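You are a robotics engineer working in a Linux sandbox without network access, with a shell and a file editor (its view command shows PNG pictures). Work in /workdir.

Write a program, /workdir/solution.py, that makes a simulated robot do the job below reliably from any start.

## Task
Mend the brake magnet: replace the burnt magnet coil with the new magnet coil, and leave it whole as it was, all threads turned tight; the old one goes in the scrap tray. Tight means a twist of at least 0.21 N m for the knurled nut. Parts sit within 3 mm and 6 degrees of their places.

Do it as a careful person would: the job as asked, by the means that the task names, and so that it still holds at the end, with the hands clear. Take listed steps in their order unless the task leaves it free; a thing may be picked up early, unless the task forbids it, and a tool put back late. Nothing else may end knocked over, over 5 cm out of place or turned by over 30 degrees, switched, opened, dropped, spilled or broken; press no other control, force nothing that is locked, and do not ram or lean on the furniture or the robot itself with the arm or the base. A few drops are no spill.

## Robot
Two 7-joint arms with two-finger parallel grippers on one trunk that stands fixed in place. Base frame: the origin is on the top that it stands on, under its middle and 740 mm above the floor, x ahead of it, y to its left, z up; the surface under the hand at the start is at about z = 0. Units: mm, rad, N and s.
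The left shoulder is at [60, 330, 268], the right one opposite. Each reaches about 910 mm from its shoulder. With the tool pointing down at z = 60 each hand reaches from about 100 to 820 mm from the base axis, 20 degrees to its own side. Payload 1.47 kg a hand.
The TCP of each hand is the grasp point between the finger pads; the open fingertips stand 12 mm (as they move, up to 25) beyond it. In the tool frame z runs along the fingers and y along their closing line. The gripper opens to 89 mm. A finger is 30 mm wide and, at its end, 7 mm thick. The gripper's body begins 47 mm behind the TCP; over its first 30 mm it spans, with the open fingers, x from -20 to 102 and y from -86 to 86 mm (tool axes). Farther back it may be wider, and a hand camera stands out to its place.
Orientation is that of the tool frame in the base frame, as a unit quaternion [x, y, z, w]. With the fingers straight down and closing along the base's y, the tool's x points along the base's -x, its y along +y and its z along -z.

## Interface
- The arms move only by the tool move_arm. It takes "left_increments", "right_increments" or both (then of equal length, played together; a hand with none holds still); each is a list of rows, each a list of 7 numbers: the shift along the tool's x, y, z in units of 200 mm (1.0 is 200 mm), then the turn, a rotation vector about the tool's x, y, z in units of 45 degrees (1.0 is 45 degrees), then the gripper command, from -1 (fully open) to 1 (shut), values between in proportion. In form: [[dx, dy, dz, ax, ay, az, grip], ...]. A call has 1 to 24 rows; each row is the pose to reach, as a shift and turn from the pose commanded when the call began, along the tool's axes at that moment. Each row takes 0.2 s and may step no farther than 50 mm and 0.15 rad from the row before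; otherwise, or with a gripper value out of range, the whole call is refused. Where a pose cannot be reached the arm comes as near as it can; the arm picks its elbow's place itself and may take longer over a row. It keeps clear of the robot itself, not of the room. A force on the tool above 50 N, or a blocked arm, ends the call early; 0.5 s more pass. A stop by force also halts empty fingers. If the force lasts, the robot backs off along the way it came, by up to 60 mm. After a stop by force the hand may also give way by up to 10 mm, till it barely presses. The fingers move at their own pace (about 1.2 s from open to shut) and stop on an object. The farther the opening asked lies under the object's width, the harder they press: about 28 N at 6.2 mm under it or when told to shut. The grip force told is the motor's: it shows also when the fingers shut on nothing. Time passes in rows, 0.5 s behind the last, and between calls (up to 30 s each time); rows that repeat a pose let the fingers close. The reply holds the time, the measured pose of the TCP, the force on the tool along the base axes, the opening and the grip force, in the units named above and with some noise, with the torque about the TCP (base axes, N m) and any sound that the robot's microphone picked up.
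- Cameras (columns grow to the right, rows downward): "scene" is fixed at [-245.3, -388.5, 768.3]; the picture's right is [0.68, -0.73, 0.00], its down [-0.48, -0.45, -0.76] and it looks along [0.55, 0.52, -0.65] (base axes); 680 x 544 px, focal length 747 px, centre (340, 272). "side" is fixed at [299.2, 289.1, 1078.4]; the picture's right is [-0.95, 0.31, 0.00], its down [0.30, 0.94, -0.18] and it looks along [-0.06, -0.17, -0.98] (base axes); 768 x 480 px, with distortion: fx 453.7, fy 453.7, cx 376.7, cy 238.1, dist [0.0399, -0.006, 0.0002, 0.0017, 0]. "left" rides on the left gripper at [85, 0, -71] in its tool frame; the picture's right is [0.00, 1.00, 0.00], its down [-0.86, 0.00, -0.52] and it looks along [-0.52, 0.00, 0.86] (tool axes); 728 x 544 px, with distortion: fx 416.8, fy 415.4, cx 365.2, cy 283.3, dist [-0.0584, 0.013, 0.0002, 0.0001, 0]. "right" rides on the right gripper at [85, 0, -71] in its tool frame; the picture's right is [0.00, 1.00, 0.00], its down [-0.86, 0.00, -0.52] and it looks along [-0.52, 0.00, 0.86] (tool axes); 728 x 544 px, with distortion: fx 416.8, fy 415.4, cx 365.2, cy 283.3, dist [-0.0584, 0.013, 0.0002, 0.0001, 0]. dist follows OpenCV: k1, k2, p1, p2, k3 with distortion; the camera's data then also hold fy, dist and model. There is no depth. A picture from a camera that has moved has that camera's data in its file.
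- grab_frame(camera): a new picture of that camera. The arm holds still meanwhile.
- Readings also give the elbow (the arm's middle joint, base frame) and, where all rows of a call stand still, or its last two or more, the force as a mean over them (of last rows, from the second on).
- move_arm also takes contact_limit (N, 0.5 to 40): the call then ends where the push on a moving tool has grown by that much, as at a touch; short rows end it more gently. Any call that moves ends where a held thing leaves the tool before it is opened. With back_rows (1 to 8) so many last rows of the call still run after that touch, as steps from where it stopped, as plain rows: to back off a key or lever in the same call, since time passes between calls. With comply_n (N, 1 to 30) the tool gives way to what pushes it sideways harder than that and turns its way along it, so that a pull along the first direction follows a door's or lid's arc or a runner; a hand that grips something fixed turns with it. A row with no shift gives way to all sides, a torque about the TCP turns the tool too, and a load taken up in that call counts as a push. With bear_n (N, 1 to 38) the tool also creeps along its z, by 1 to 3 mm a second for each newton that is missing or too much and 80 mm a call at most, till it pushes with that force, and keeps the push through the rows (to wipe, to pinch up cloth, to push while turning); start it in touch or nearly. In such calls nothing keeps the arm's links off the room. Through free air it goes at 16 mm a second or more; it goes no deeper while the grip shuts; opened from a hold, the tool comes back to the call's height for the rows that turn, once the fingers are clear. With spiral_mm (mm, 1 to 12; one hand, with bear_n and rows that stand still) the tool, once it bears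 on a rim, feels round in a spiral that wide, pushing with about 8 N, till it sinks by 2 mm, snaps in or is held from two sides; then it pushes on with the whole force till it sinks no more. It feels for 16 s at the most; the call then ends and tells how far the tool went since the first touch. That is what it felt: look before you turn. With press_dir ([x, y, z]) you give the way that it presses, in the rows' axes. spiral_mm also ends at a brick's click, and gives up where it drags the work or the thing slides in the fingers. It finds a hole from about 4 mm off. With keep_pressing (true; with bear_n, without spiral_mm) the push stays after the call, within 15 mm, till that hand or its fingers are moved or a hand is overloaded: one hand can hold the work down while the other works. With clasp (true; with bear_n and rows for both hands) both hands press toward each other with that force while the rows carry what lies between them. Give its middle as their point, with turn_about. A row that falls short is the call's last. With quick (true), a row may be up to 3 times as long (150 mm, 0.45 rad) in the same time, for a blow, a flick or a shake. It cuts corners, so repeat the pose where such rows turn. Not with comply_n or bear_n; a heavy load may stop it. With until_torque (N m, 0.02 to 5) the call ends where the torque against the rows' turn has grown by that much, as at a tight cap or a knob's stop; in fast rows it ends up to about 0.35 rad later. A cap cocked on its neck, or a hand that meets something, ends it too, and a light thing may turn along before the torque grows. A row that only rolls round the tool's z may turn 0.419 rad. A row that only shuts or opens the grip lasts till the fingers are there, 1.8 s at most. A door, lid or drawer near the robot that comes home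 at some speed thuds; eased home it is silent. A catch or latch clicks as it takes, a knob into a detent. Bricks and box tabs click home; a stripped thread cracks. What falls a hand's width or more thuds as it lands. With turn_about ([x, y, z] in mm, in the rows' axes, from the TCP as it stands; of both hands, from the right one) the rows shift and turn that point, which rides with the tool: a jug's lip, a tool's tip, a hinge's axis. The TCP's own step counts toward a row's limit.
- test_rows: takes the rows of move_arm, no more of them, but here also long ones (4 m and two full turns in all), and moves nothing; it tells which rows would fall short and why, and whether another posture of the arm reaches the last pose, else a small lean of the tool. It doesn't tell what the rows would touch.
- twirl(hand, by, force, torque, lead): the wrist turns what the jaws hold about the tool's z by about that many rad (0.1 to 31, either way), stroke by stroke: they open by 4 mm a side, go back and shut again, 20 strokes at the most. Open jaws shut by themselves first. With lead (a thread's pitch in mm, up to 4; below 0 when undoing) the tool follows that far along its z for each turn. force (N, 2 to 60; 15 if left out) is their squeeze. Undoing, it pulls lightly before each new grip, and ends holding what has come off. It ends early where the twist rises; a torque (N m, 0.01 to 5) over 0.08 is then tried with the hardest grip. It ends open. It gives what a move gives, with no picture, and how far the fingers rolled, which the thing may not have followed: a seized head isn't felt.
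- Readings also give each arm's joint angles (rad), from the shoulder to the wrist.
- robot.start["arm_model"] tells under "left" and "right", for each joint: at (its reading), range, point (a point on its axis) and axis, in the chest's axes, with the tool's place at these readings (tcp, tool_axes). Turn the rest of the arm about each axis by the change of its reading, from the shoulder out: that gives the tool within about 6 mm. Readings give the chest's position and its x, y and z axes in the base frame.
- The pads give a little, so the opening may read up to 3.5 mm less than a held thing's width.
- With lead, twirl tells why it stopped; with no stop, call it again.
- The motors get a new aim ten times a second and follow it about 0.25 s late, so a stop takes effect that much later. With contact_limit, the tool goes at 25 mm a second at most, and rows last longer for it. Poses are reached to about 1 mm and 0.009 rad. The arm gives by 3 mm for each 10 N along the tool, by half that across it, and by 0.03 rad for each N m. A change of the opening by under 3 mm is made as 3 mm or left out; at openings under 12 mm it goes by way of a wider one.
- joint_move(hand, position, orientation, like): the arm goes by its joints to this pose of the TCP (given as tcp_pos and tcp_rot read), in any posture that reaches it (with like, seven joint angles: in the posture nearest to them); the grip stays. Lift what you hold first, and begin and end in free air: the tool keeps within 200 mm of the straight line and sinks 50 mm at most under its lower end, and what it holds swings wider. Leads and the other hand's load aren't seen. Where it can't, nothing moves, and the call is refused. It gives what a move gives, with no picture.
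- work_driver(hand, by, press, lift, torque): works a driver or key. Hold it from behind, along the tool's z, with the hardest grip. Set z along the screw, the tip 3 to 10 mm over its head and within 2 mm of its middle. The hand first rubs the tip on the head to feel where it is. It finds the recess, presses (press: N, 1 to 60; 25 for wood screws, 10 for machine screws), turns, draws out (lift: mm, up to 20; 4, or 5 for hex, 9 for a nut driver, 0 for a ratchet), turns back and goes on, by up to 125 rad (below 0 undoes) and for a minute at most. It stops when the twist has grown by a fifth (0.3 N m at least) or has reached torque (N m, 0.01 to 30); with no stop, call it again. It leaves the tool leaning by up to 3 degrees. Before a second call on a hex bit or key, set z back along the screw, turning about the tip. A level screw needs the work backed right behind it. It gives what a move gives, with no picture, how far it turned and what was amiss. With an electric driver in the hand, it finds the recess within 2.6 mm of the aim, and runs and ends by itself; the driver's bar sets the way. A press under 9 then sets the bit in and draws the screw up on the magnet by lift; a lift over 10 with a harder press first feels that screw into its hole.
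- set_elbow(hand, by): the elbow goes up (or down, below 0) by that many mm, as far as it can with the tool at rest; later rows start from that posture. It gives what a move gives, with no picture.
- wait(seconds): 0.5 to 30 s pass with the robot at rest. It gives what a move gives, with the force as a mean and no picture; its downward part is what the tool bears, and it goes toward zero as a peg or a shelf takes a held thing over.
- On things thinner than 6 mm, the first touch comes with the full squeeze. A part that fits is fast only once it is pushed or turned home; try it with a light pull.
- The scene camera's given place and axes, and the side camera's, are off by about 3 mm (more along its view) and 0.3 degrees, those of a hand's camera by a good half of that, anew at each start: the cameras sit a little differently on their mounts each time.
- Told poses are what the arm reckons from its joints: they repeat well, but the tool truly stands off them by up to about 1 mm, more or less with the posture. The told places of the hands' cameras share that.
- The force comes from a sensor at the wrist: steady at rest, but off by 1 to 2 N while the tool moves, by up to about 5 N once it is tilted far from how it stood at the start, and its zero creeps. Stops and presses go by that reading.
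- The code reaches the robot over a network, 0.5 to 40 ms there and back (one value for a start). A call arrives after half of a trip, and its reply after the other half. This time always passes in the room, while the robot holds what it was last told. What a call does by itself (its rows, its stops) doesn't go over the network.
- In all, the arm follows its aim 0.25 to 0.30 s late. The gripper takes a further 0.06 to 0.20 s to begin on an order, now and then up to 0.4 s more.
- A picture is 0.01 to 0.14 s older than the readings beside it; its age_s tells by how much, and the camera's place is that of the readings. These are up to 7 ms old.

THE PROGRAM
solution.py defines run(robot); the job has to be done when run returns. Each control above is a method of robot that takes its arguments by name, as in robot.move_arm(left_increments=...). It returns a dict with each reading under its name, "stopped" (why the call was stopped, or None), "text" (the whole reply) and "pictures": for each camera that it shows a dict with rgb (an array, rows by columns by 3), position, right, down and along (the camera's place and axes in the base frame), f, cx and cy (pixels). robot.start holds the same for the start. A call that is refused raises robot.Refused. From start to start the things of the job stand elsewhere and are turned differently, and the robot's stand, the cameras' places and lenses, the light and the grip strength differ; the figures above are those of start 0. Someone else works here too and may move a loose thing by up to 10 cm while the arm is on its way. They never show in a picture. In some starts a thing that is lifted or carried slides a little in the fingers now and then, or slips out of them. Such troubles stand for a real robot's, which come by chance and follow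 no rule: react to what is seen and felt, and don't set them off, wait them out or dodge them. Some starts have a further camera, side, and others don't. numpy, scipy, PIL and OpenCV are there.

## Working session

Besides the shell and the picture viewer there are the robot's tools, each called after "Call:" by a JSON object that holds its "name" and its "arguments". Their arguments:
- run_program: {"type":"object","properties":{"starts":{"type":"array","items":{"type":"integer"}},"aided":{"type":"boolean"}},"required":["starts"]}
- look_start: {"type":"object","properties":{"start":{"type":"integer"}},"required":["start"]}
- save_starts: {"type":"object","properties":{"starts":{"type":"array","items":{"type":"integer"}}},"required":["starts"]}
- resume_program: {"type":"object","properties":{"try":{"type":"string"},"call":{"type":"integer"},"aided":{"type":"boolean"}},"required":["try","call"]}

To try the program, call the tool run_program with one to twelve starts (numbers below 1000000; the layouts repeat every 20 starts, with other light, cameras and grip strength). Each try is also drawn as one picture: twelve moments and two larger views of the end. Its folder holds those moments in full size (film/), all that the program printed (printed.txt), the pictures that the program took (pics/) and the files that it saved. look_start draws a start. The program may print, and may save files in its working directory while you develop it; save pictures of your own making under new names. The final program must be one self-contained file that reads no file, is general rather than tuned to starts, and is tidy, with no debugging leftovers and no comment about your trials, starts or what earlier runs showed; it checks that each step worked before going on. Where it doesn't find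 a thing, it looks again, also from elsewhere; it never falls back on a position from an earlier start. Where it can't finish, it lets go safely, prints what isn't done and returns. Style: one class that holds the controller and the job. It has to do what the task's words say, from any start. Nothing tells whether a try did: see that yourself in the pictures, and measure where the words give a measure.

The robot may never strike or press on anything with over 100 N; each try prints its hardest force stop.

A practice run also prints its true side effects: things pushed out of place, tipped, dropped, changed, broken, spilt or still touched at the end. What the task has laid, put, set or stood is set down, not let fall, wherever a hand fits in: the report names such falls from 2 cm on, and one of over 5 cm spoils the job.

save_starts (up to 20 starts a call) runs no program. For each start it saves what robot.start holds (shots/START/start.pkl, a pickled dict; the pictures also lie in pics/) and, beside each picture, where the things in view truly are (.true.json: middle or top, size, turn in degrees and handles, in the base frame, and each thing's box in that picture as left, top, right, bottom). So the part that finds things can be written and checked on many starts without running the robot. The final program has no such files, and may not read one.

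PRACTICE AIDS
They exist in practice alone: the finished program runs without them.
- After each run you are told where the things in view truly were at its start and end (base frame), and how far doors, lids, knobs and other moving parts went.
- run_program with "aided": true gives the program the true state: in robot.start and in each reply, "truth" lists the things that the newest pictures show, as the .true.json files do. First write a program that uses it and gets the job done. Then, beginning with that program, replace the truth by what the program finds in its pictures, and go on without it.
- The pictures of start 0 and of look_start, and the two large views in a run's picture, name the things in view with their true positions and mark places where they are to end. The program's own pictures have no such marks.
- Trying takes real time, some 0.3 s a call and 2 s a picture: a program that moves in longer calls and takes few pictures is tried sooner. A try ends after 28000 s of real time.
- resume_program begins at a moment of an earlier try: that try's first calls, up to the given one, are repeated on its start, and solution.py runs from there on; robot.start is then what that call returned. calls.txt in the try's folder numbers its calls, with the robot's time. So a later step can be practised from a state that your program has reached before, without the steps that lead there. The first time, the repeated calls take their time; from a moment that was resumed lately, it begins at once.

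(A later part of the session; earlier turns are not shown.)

View /workdir/runs/013_start0/film.png

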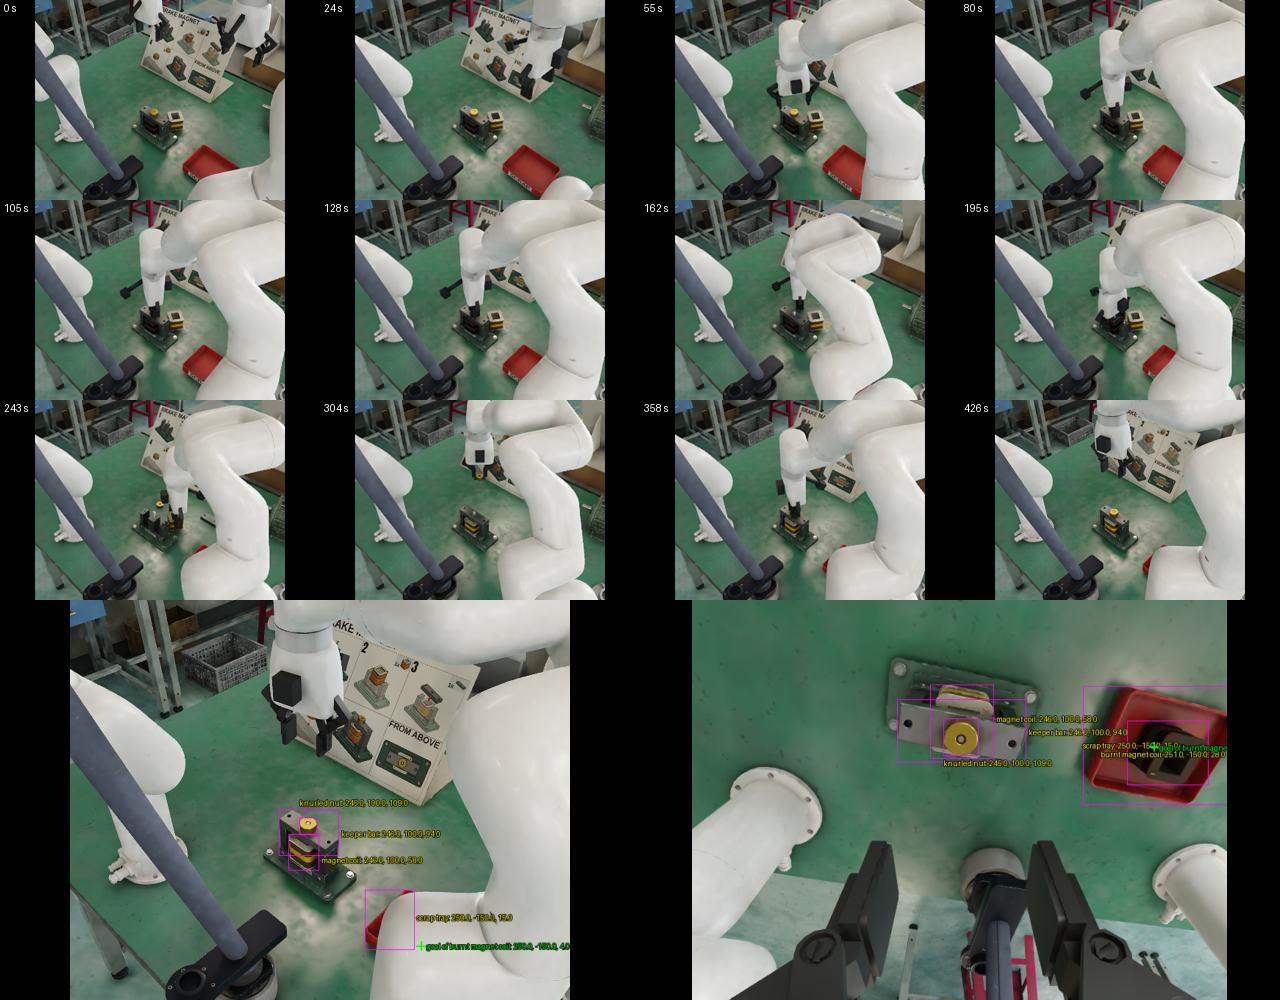

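```bash
cd /workdir && ls && wc -l src/* && cat src/a_head.py src/b_vision.py
```

```text
dev
pics
runs
shots
solution.py
src
start0
view
   124 src/a_head.py
  1001 src/all.py
   151 src/b_vision.py
   204 src/c_motion.py
   122 src/d_find.py
   400 src/e_handle.py
  2002 total
"""Mend the brake magnet: swap its burnt coil for the new one and close it up again.

Lengths are in mm. Poses are 4 x 4 matrices in the base frame. A part's own frame has its
origin in its middle, z up and x along the magnet's long side when it is in place.
"""
from types import SimpleNamespace as Record

import cv2
import numpy as np
from numpy.linalg import inv, norm
from scipy.spatial.transform import Rotation


def pose(x=0.0, y=0.0, z=0.0, yaw=0.0, pitch=0.0, roll=0.0):
    """A pose from a place and angles in degrees."""
    matrix = np.eye(4)
    matrix[:3, :3] = Rotation.from_euler("ZYX", [yaw, pitch, roll], degrees=True).as_matrix()
    matrix[:3, 3] = x, y, z
    return matrix


def screw(twist):
    """A pose from a shift and a rotation vector."""
    matrix = pose(*twist[:3])
    matrix[:3, :3] = Rotation.from_rotvec(twist[3:]).as_matrix()
    return matrix


def twist_of(matrix):
    """The shift and the rotation vector of a pose."""
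    return np.r_[matrix[:3, 3], Rotation.from_matrix(matrix[:3, :3]).as_rotvec()]


def moved(matrix, points):
    return points @ matrix[:3, :3].T + matrix[:3, 3]


def wrapped(degrees):
    return (degrees + 180.0) % 360.0 - 180.0


def angle_of(vector):
    return np.degrees(np.arctan2(vector[1], vector[0]))


def lattice(low, high, step):
    """Points that fill a box, its faces included."""
    axes = [np.linspace(a, b, int(np.ceil((b - a) / step)) + 1) for a, b in zip(low, high)]
    return np.stack(np.meshgrid(*axes, indexing="ij"), -1).reshape(-1, len(axes))


def face(top, colour, *rims):
    """The top face of a thing, as edge points and points of its coloured area.

    The first rim is the outline, the others are holes. Each is a rounded rectangle: (middle
    along x, half length, half width, corner radius, depth of the edge under the top, further
    depth of the edge that shows where the side is turned to the camera).
    """
    edges = []
    area = lattice(np.negative(rims[0][1:3]), rims[0][1:3], 1.5)
    for number, (middle, half_x, half_y, radius, depth, side) in enumerate(rims):
        sign = -1 if number else 1
        core = np.array([half_x, half_y]) - radius
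        angles = np.linspace(0, 2 * np.pi, 721)
        normals = np.c_[np.cos(angles), np.sin(angles)]
        line = np.sign(normals.round(9)) * core + radius * normals
        length = np.r_[0, np.cumsum(norm(np.diff(line, axis=0), axis=1))]
        count = max(12, 4 * int(length[-1] / 8))
        stations = (np.arange(count) + 0.5) * length[-1] / count
        x, y, angle = (np.interp(stations, length, values) for values in (*line.T, angles))
        zero = np.zeros(count)
        edges.append(np.c_[x + middle, y, zero + top - depth,
                           sign * np.cos(angle), sign * np.sin(angle), zero, zero + side])
        beyond = norm(np.maximum(abs(area - (middle, 0)) - core, 0), axis=1) - radius
        area = area[sign * beyond < -1.0]
    edges = np.vstack(edges)
    return Record(top=top, colour=colour, points=edges[:, :3], normals=edges[:, 3:6],
                  side=edges[:, 6], area=area, round=rims[0][1] == rims[0][3])


FLANGE = (0, 26.8, 28.3, 8.0, 0.1, 1.7), (0, 14.6, 17.6, 1.5, 0.0, 0.0)
NUT = Record(name="knurled nut", size=np.array([29.0, 29.0, 14.0]), seat=109.0, grip=19.7,
             face=face(7.0, "brass", (0, 14.3, 14.3, 14.3, 0.8, 0), (0, 4.2, 4.2, 4.2, 0.7, 0)))
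BAR = Record(name="keeper bar", size=np.array([112.0, 34.0, 16.0]), seat=94.0, grip=18.3,
             face=face(8.0, "steel", (0, 55.9, 16.9, 1.5, 0.7, 0), (0, 4.6, 4.6, 4.6, 1.0, 0),
                       (49, 3.5, 3.5, 3.5, 1.0, 0), (-49, 3.5, 3.5, 3.5, 1.0, 0)))
OLD = Record(name="burnt coil", size=np.array([54.0, 57.0, 48.0]), seat=58.0, grip=17.0,
             face=face(24.0, "burnt", *FLANGE))
NEW = Record(name="new coil", size=OLD.size, seat=OLD.seat, grip=OLD.grip,
             face=face(24.0, "cream", *FLANGE))
TRAY = Record(name="scrap tray", size=np.array([150.0, 120.0, 30.0]),
              face=face(15.0, "red", (0, 75.0, 60.0, 10.0, 0.0, 0.0)))


PARTS = NUT, BAR, OLD, NEW, TRAY
CORE = [((-78, -38, 0), (78, 38, 18)), ((-60, -22, 0), (60, 22, 34)),
        ((-57, -17, 0), (57, 17, 95)), ((-4, -4, 0), (4, 4, 115))]
PITCH = 1.25            # of the stud's thread
STROKE = 178.0          # degrees that the nut is turned with one grip
TIGHT = 0.21            # N m
HOVER = 170.0           # height of the TCP at which hand and load clear the magnet
OPEN = 89.0
WORK_AREA = (-20.0, -520.0), (620.0, 520.0)
Setback = InterruptedError      # a step went wrong and may be tried again


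class MagnetRepair:
    """The controller of both arms and the job that they do."""

    def __init__(self, robot):
        self.robot, self.reply = robot, robot.start
        self.camera_error = {camera: np.zeros(6) for camera in robot.start["pictures"]}
        chest = pose(*robot.start["chest position"])
        chest[:3, :3] = np.transpose(robot.start["chest axes"])
        self.arms = {}
        for self.hand, side in (("left", 1), ("right", -1)):
            shoulder = moved(chest, np.array(robot.start["arm_model"][self.hand]["point"][0]))
            self.arms[self.hand] = Record(side=side, shoulder=shoulder[:2], aim=self.tcp(), opening=OPEN)
        self.seen = []          # every view so far, cut down to where it shows bare table
        self.magnet = None      # on the table, under the stud
        self.sweep = None       # the hand's yaw halfway through a stroke on the nut
        self.where = {}         # each thing's pose as last known, by name
        self.load = None        # the part in the fingers, and its pose in the tool frame

    # ------------------------------------------------------------------ pictures

    @staticmethod
    def read_picture(picture, camera):
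        """A view: the picture, its lens, its told pose and what colour each pixel has."""
        axes = np.array([picture["right"], picture["down"], picture["along"]], float).T
        told = pose(*picture["position"])
        told[:3, :3] = Rotation.from_matrix(axes).as_matrix()
        image = np.asarray(picture["rgb"], np.float32)
        red, green, blue = cv2.split(np.log(cv2.GaussianBlur(image, (0, 0), 0.8) + 6.0))
        cool, warm = green - red, green - blue
        table = (cool > 0.16) & (warm > 0.25 * cool) & (warm < 1.05 * cool) & (green > 3.8)
        light = green - (np.median(green[table]) if table.any() else 4.8)
        plain = (abs(cool) < 0.17) & (warm > -0.12) & (warm < 0.3)
        colours = {"table": table,
                   "brass": (warm > 0.33) & (cool < 0.08) & (cool > -0.4) & (light > -0.9),
                   "red": (cool < -0.3) & (warm < 0.35) & (red > 4.0),
                   "cream": plain & (light > -0.05),
                   "steel": plain & (light > -0.8),
                   "burnt": (cool < 0.03) & (cool > -0.45) & (light < -0.35)}
        return Record(camera=camera, told=told, image=image, colours=colours,
                      size=np.array(image.shape[1::-1]),
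                      focus=np.array([picture["f"], picture.get("fy", picture["f"])], float),
                      centre=np.array([picture["cx"], picture["cy"]], float),
                      dist=np.array(picture.get("dist", np.zeros(5)), float))

    def camera_pose(self, view):
        return view.told @ screw(self.camera_error[view.camera])

    def project(self, view, points, camera=None):
        """Pixels of base-frame points, and which of them lie in the picture."""
        local = moved(inv(self.camera_pose(view) if camera is None else camera), points)
        x, y = np.moveaxis(local[..., :2] / np.maximum(local[..., 2:], 1.0), -1, 0)
        k1, k2, p1, p2, k3 = view.dist
        square = x * x + y * y
        gain = 1 + square * (k1 + square * (k2 + square * k3))
        pixels = np.stack([x * gain + 2 * p1 * x * y + p2 * (square + 2 * x * x),
                           y * gain + 2 * p2 * x * y + p1 * (square + 2 * y * y)], -1)
        pixels = pixels * view.focus + view.centre
        inside = np.all((pixels > 1) & (pixels < view.size - 2), -1)
        return pixels, inside & (local[..., 2] > 20) & (square < 2)

    def shows(self, view, colour, points):
        """For each point, whether the view has that colour in its line of sight."""
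        pixels, inside = self.project(view, points)
        column, row = np.moveaxis(np.where(inside[..., None], pixels, 0).round().astype(int), -1, 0)
        return inside & view.colours[colour][row, column]

    def detect(self, view, face, height, low, high):
        """The best matches (score, pose) of a face on a thing whose middle is at this height.

        The picture is redrawn as seen from straight above, in the face's plane and between the
        corners low and high, and searched for the face's edges and colour at every turn.
        """
        radii = norm(face.points[:, :2], axis=1)
        step = max(1.5, radii.max() / 30)
        half = int(radii.max() / step) + 2
        xs, ys = (np.arange(a - half * step, b + half * step, step) for a, b in zip(low, high))
        plane = np.stack(np.meshgrid(xs, ys, [height + face.top]), -1)[:, :, 0]
        colour = self.shows(view, face.colour, plane).astype(np.float32)
        if colour.sum() * step ** 2 < 0.6 * len(face.area):
            return []
        pixels, inside = self.project(view, plane)
        picture = cv2.remap(np.sqrt(view.image), pixels.astype(np.float32), None, cv2.INTER_LINEAR,
                            borderMode=cv2.BORDER_REPLICATE)
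        picture = cv2.GaussianBlur(picture, (0, 0), 0.8)
        slope = cv2.Sobel(picture, -1, 1, 0) + 1j * cv2.Sobel(picture, -1, 0, 1)
        field = (slope ** 2).sum(-1) * inside
        field /= abs(field) + 30.0
        layers = [layer.astype(np.float32) for layer in (field.real, field.imag)] + [colour]

        def respond(layer, points, weights):
            kernel = np.zeros((2 * half + 1, 2 * half + 1), np.float32)
            column, row = (points / step + half).round().astype(int).T
            np.add.at(kernel, (row, column), weights / len(points))
            return cv2.filter2D(layer, -1, kernel, borderType=cv2.BORDER_CONSTANT)

        best, best_yaw = np.zeros(colour.shape), np.zeros(colour.shape)
        for yaw in np.arange(0, 180, 180 if face.round else 150 * step / radii.max()):
            turn = pose(yaw=yaw)[:2, :2].T
            points = face.points[:, :2] @ turn
            direction = (face.normals[:, :2] @ turn @ (1, 1j)) ** 2
            edges = respond(layers[0], points, direction.real) + respond(layers[1], points, direction.imag)
            score = edges * respond(layers[2], face.area @ turn, 1.0)
            best_yaw[score > best] = yaw
            best = np.maximum(best, score)
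        peaks = (best > 0.3) & (best >= cv2.dilate(best, np.ones((half, half))))
        matches = [(best[r, c], pose(xs[c], ys[r], height, best_yaw[r, c])) for r, c in np.argwhere(peaks)]
        return sorted(matches, key=lambda match: -match[0])[:3]

    def trace_edges(self, view, face, where, reach):
        """Find the face's edges in a view within reach of where they are expected.

        Returns the model points, the pixels found, the edges' normals in mm per pixel and weights.
        """
        eye = moved(inv(where), self.camera_pose(view)[:3, 3])
        facing = ((eye - face.points) * face.normals).sum(1) > 0
        points = face.points - np.outer(facing * face.side, (0, 0, 1))
        offsets = np.arange(-reach - 0.6, reach + 0.61, 0.1)
        along = np.cross(face.normals, (0, 0, 1))
        probes = (points[:, None, None] + offsets[:, None, None] * face.normals[:, None, None]
                  + np.linspace(-1, 1, 5)[:, None] * along[:, None, None])
        pixels, inside = self.project(view, moved(where, probes))
        profile = cv2.remap(view.image, pixels.reshape(len(points), -1, 2).astype(np.float32),
                            None, cv2.INTER_LINEAR).reshape(*inside.shape, 3).mean(2)
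        middle = pixels[:, :, 2]
        scale = norm(middle[:, -1] - middle[:, 0], axis=1) / (offsets[-1] - offsets[0])
        width = max(1.5, 8.0 / np.median(scale))
        smooth = cv2.GaussianBlur(profile, (0, 1), width, borderType=cv2.BORDER_REPLICATE)
        contrast = norm(np.gradient(smooth, axis=1), axis=2) * width * 2.5
        peak = np.argmax(contrast * np.exp(-0.5 * (offsets / reach) ** 2), axis=1)
        rows = np.arange(len(points))
        for _ in range(4):
            around = np.clip(peak[:, None] + (-1, 0, 1), 0, len(offsets) - 1)
            peak = around[rows, np.argmax(contrast[rows[:, None], around], axis=1)]
        tangent = pixels[rows, peak, -1] - pixels[rows, peak, 0]
        normal = tangent[:, ::-1] * (1, -1) / (norm(tangent, axis=1) * scale + 1e-9)[:, None]
        strength = contrast[rows, peak] ** 2 / (profile.mean((1, 2)) + 10)
        weight = strength / (strength + 4.0) * inside.all((1, 2))
        return points, middle[rows, peak], normal, weight

    def fit(self, views, faces, start, spread, reach=4.0, calibrate=False):
        """Refine a pose so that the faces' edges meet those in the views: (pose, quality).

        faces holds (face, its pose in the fitted frame) and spread how far each of the six
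        pose values may stray. With calibrate, the camera's mounting error is fitted as well.
        """
        camera = views[0].camera
        prior = np.r_[spread, [2.0] * 3 + [0.004] * 3 if calibrate else []] ** -2.0
        values = np.zeros(len(prior))

        def misses(values, traces):
            where = start @ screw(values[:6])
            error = screw(values[6:] if calibrate else self.camera_error[camera])
            return np.concatenate([
                ((self.project(view, moved(where @ mount, points), view.told @ error)[0] - found) * normal).sum(1)
                for view, mount, points, found, normal, _ in traces])

        for reach in (reach, 0.6 * reach, 0.3 * reach + 0.4, 0.9, 0.7):
            traces = [(view, mount, *self.trace_edges(view, shape, start @ screw(values[:6]) @ mount, reach))
                      for view in views for shape, mount in faces]
            strength = np.concatenate([trace[-1] for trace in traces])
            for _ in range(3):
                miss = misses(values, traces)
                slopes = np.array([misses(values + step, traces) - miss for step in 1e-4 * np.eye(len(values))]) / 1e-4
                weighted = slopes * strength / (1 + (miss / (0.35 * reach)) ** 2) / 0.5 ** 2
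                values -= np.linalg.solve(weighted @ slopes.T + np.diag(prior), weighted @ miss + prior * values)
            if calibrate:
                self.camera_error[camera] = values[6:].copy()
        return start @ screw(values[:6]), np.mean(strength * (abs(misses(values, traces)) < 0.5))
```

```bash
cd /workdir && cat src/c_motion.py src/d_find.py
```

```text
    # ------------------------------------------------------------------ moving

    @property
    def arm(self):
        return self.arms[self.hand]

    def reading(self, name):
        return np.array(self.reply[f"{self.hand}_{name}"], float)

    def tcp(self):
        matrix = pose(*self.reading("tcp_pos"))
        matrix[:3, :3] = Rotation.from_quat(self.reading("tcp_rot")).as_matrix()
        return matrix

    def rows(self, poses, openings):
        """The argument of move_arm or test_rows that leads through these poses."""
        units = np.repeat([200.0, np.pi / 4], 3)
        rows = [np.r_[twist_of(inv(self.arm.aim) @ target) / units, 1 - 2 * opening / OPEN].round(6).tolist()
                for target, opening in zip(poses, openings)]
        return {f"{self.hand}_increments": rows}

    def play(self, poses, openings=None, **options):
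        """One call of move_arm; tells whether a touch or a twist that was asked for ended it."""
        arm = self.arm
        openings = openings or [arm.opening] * len(poses)
        self.reply = self.robot.move_arm(**self.rows(poses, openings), **options)
        arm.opening = openings[-1]
        stopped = self.reply["stopped"] or ""
        if "row's line" in stopped:
            way = poses[-1][:3, 3] - arm.aim[:3, 3]
            share = (self.tcp() - arm.aim)[:3, 3] @ way / max(way @ way, 1e-6)
            arm.aim = pose(*share * way) @ arm.aim
        elif "bear_n" in options:
            arm.aim = pose(z=-0.3 * max(0.0, self.reading("contact_force")[2])) @ self.tcp()
        else:
            arm.aim = self.tcp() if stopped else poses[-1]
        if self.load and ("left the tool" in stopped or self.reading("width") < self.load.width - 5):
            part, self.load = self.load.part, None
            self.where[part.name] = None
            raise Setback(f"the {part.name} slipped out of the fingers")
        if "passed its limit" in stopped or "blocked" in stopped:
            raise Setback("the hand met something")
        return bool(stopped)

    def jaws(self, opening):
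        """Bring the fingers to an opening (0 is the full squeeze); returns their measured width."""
        self.play([self.arm.aim], [min(opening, OPEN)])
        return float(self.reading("width"))

    def polar(self, target, near=0.0):
        """A tool pose as radius and bearing from the shoulder, height, wrist spin and tilt."""
        offset = target[:2, 3] - self.arm.shoulder
        bearing, yaw = angle_of(offset), angle_of(target[:, 1]) + 90
        tilt = twist_of(inv(pose(yaw=yaw, roll=180)) @ target)[3:]
        return np.r_[norm(offset), bearing, target[2, 3], near + wrapped(yaw - bearing - near), tilt]

    def from_polar(self, radius, bearing, height, spin, *tilt):
        x, y = self.arm.shoulder + radius * pose(yaw=bearing)[:2, 0]
        return pose(x, y, height, bearing + spin, roll=180) @ screw(np.r_[0, 0, 0, tilt or (0, 0, 0)])

    def route(self, goals, step, turn):
        """Poses through the goals, on arcs round the shoulder and within the wrist's range."""
        poses = []
        here = self.polar(self.arm.aim, self.arm.side * np.degrees(self.reading("joint angles")[6]))
        for goal in goals:
            there = self.polar(goal)
            change = there - here
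            length = norm([change[0], np.radians(change[1]) * max(here[0], there[0]), change[2]])
            angle = np.radians(abs(change[1] + change[3])) + 1.6 * norm(change[4:])
            count = int(np.ceil(max(length / step, angle / turn, 1e-3)))
            poses += [self.from_polar(*here + change * number / count) for number in range(1, count + 1)]
            here = there
        return poses

    def waypoints(self, goal):
        """Up, over and down to the goal, where the way there is more than a short step."""
        here = self.arm.aim
        step = twist_of(inv(here) @ goal)
        if norm(goal[:2, 3] - here[:2, 3]) < 12 and norm(step[3:]) < 0.2:
            return [goal]
        lifted = [pose(z=HOVER - end[2, 3]) @ end for end in (here, goal) if end[2, 3] < HOVER - 3]
        return lifted + [goal]

    def reachable(self, goal, *further):
        if max(abs(self.polar(target)[3]) for target in (goal, *further)) > 170:
            return False
        poses = self.route(self.waypoints(goal) + list(further), 150.0, 0.7)
        try:
            text = self.robot.test_rows(**self.rows(poses, [self.arm.opening] * len(poses)))["text"]
        except self.robot.Refused:
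            return False
        return "fall short" not in text

    def travel(self, goal):
        """Go through free air. What the arm then reads keeps the commanded pose in step."""
        for _ in range(3):
            poses = self.route(self.waypoints(goal), 30.0 if self.load else 42.0, 0.14)
            for first in range(0, len(poses), 20):
                self.play(poses[first:first + 20])
            gap = twist_of(inv(goal) @ self.tcp())
            if norm(gap[:3]) < 3 and norm(gap[3:]) < 0.03:
                self.arm.aim = goal @ screw(0.25 * gap)
                return
            self.arm.aim = self.tcp()
        raise Setback("the arm did not get where it was sent")

    def slide(self, goal, step, **options):
        """Go straight to a goal of like orientation; tells whether a touch ended the move."""
        start = self.arm.aim
        change = twist_of(inv(start) @ goal)
        count = int(max(norm(change[:3]) / step, norm(change[3:]) / 0.1)) + 1
        poses = [start @ screw(change * number / count) for number in range(1, count + 1)]
        return any(self.play(poses[first:first + 24], **options) for first in range(0, count, 24))

    def lower(self, goal, limit, step=2.0, beyond=5.0):
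        """Go down, a little beyond the goal, till something bears; returns the height left over it."""
        height = self.tcp()[2, 3] - goal[2, 3]
        for _ in range(6):
            touched = self.slide(pose(z=-beyond) @ goal, step, contact_limit=limit)
            before, height = height, self.tcp()[2, 3] - goal[2, 3]
            if not touched or height < 2.0 or before - height < 0.7:
                break
        return height

    def rise_to(self, height):
        if self.arm.aim[2, 3] < height:
            self.slide(pose(z=height - self.arm.aim[2, 3]) @ self.arm.aim, 20.0)

    def use(self, hand):
        """Work with this hand from now on; the other one is put out of its way."""
        if hand != self.hand:
            self.rise_to(330.0)
            self.travel(self.from_polar(380.0, 70.0 * self.arm.side, 380.0, 0.0))
            self.hand = hand

    # ------------------------------------------------------------------ room to move

    def boxes(self, without=None):
        """(pose, low corner, high corner) of everything whose place is known."""
        boxes = [] if self.magnet is None else [(self.magnet, *np.array(box, float)) for box in CORE]
        for part in PARTS:
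            where, half = self.where.get(part.name), part.size / 2
            if where is None or part is without:
                continue
            if part is TRAY:
                for wall in np.diag(part.size - 3)[:2]:
                    boxes += [(where, wall - half, half), (where, -half, half - wall)]
            else:
                boxes.append((where, -half, half))
        return boxes

    def gaps(self, points, without=None):
        """How far each point is from the nearest known thing."""
        gaps = np.full(len(points), np.inf)
        for where, low, high in self.boxes(without):
            local = moved(inv(where), points)
            gaps = np.minimum(gaps, norm(local - np.clip(local, low, high), axis=1))
        return gaps

    def seen_free(self, points):
        """For each point, whether some view has looked through it on to the bare table."""
        return np.any([self.shows(view, "table", points) for view in self.seen], axis=0)

    @staticmethod
    def hand_points(opening):
        """Points that fill the fingers, the gripper and its camera, in the tool frame."""
        pad = opening / 2
        reach = np.interp(opening, (30, 57, 75, OPEN), (25, 22, 21, 13))
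        finger = np.vstack([lattice((-15, pad, 8), (15, pad + 8, reach), 8),
                            lattice((-15, pad, -8), (15, pad + 15, 8), 8),
                            lattice((-18, pad, -47), (18, pad + 40, -15), 11)])
        return np.vstack([finger, finger * (1, -1, 1), lattice((-22, -75, -77), (22, 75, -47), 11),
                          lattice((22, -28, -100), (106, 28, -47), 11),
                          lattice((-42, -55, -160), (42, 55, -77), 14)])

    def crowding(self, tool, opening, part):
        """How doubtful it is that the hand fits in at this pose: 0 if it does, infinite if not."""
        hand = self.hand_points(opening)
        points = np.vstack([moved(tool @ pose(z=-back), hand) for back in (0, 30, 70)])
        points = points[points[:, 2] < HOVER]
        gap = self.gaps(points, part).min(initial=np.inf)
        if gap < 2.0 or np.any(points[:, 2] < 0.0):
            return np.inf
        bases = [arm.shoulder for arm in self.arms.values()] + [(0, 0)]
        strange = np.min([norm(points[:, :2] - base, axis=1) for base in bases], axis=0) > 110
        strange &= self.gaps(points * (1, 1, 0) + (0, 0, 12)) > 40
        unseen = np.sum(~self.seen_free(points[strange]))
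        return min(unseen / 10, 6.0) + unseen / 200 + max(0.0, 6.0 - gap)

    def parking_places(self, part):
        """Poses for a part on bare table where the right hand can take it again, best first."""
        cells = lattice((60, -380, 0), (560, 380, 0), 10).reshape(51, 77, 3)
        free = cv2.medianBlur(self.seen_free(cells).astype(np.uint8), 3)
        room = 10 * cv2.distanceTransform(np.pad(free, 1), cv2.DIST_L2, 5)[1:-1, 1:-1].ravel()
        cells = cells.reshape(-1, 3)
        room = np.minimum(room, self.gaps(cells + (0, 0, 12), part) - 10) - norm(part.size[:2]) / 2
        left, right = (norm(cells[:, :2] - self.arms[hand].shoulder, axis=1) for hand in ("left", "right"))
        cost = norm(cells[:, :2] - self.arm.aim[:2, 3], axis=1) - 3 * np.minimum(room, 55)
        cost[(room < 15) | (left < 230) | (right < 240) | (right > 620) | (cells[:, 0] < 140)] = np.inf
        while np.isfinite(cost.min()):
            x, y, _ = spot = cells[np.argmin(cost)]
            cost[norm(cells - spot, axis=1) < 35] = np.inf
            yield x, y

    # ------------------------------------------------------------------ finding things

    def picture(self, camera=None):
        camera = camera or self.hand
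        view = self.read_picture(self.robot.grab_frame(camera=camera)["pictures"][camera], camera)
        self.seen.append(Record(**{**vars(view), "image": None, "colours": {"table": view.colours["table"]}}))
        return view

    def survey(self):
        """Views of the whole work area, from the fixed cameras and from the hand."""
        self.jaws(self.arm.opening if self.load else OPEN)
        views = []
        for x, y, yaw in ((250, 0, 190), (240, 190, 212), (270, 200, 90), (260, 130, -40), (270, -110, 90)):
            station = pose(x, -self.arm.side * y, 330, -self.arm.side * yaw, roll=180)
            if self.reachable(station):
                self.travel(station)
                views.append(self.picture())
        return views + [self.picture(camera) for camera in self.camera_error if camera not in self.arms]

    def look_at(self, place, height, aside=0.0):
        """A view of a place from above it, or from beside it; None if the hand can't get there."""
        bearing = angle_of(place - self.arm.shoulder)
        spins = [self.polar(self.arm.aim)[3], 0, 60, -60, 120, -120, 160, -160]
        for shift in (aside, 60.0, 130.0):
            for spin in spins:
                tool = pose(*place, height, bearing + spin, roll=180) @ pose(x=shift)
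                if self.crowding(tool, self.arm.opening, None) < 3 and self.reachable(tool):
                    self.travel(tool)
                    return self.picture()
        return None

    def measure(self, views, part, guess, spread):
        """Fit a part to the views; its pose, or None if it doesn't look like that part."""
        where, quality = self.fit(views, [(part.face, np.eye(4))], guess, spread)
        area = moved(where, np.c_[part.face.area, np.full(len(part.face.area), part.face.top)])
        colour = np.mean([self.shows(view, part.face.colour, area).mean() for view in views])
        return where if quality > 0.3 and colour > 0.45 else None

    def matches(self, views, part, height, near=None, radius=140.0):
        """Where the views seem to show a part with its middle at this height, likeliest first."""
        low, high = WORK_AREA if near is None else (near - radius, near + radius)
        found = [(*match, view) for view in views for match in self.detect(view, part.face, height, low, high)]
        return sorted(found, key=lambda match: -match[0])

    def spot(self, views, part, near=None):
        """The pose of a loose part in the best of these views, or None."""
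        for score, guess, view in self.matches(views, part, part.size[2] / 2, near)[:3]:
            if score > (0.35 if part is TRAY else 0.5):
                where = self.measure([view], part, guess, (5, 5, 0.1, 1e-3, 1e-3, 0.1))
                if where is not None:
                    return where
        return None

    def search(self, part):
        """Find a loose part that isn't where it was: nearby first, then everywhere with each hand."""
        print(f"looking for the {part.name}")
        self.where[part.name] = None
        view = self.look_at(self.arm.aim[:2, 3], 290.0)
        where = self.spot([view], part) if view else None
        for hand in ("right",) if self.load else ("right", "left"):
            if where is None:
                self.use(self.hand if self.load else hand)
                where = self.spot(self.survey(), part)
        if where is None:
            raise RuntimeError(f"the {part.name} was not found")
        self.where[part.name] = where

    def find_everything(self):
        self.hand = "left"
        self.use("right")
        for hand in ("right", "left", "right"):
            self.use(hand)
            views = self.survey()
            for part in (NEW, TRAY):
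                if self.where.get(part.name) is None:
                    self.where[part.name] = self.spot(views, part)
            if self.magnet is None:
                guesses = [guess for _, guess, _ in self.matches(views, NUT, NUT.seat)[:6]]
                self.use("right")
                any(self.gauge_magnet(guess[:2, 3]) for guess in guesses)
            missing = [part.name for part in (NUT, NEW, TRAY) if self.where.get(part.name) is None]
            if not missing:
                return
        raise RuntimeError("not found: " + ", ".join(missing))

    def gauge_magnet(self, place):
        """Measure the magnet, and with it the hand camera's mounting, from several sides."""
        faces = [(part.face, pose(z=part.seat)) for part in (NUT, BAR)]
        spread = (5, 5, 1.0, 2e-3, 2e-3, 0.1)
        view = self.look_at(place, 230.0)
        nuts = self.matches([view], NUT, NUT.seat, place, 40.0) if view else []
        bars = self.matches([view], BAR, BAR.seat, nuts[0][1][:2, 3], 6.0) if nuts else []
        if not bars:
            return False
        magnet, quality = self.fit([view], faces, pose(z=-BAR.seat) @ bars[0][1], spread)
        if quality < 0.35:
            return False
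        for spin in (-10, -35, 15, -60, 40):
            self.sweep = angle_of(magnet[:2, 3] - self.arm.shoulder) + spin
            stations = [pose(*magnet[:2, 3], 160, self.sweep + share * STROKE, roll=180) for share in (0.5, 0, -0.5)]
            if self.reachable(*stations, pose(z=NUT.seat + NUT.grip - 160) @ stations[-1]):
                break
        views = [view]
        for station in stations:
            self.travel(station)
            views.append(self.picture())
        magnet, quality = self.fit(views, faces, magnet, spread, calibrate=True)
        if quality < 0.4:
            self.camera_error[self.hand] = np.zeros(6)
            return False
        self.magnet = pose(*magnet[:3, 3], angle_of(magnet[:, 0]))
        for part in (NUT, BAR, OLD):
            self.where[part.name] = self.seat_of(part)
        return True

    def seat_of(self, part):
        return self.magnet @ pose(z=part.seat)

    def seated(self, part):
        where = self.where[part.name]
        return where is not None and norm((where - self.seat_of(part))[:3, 3]) < 3
```

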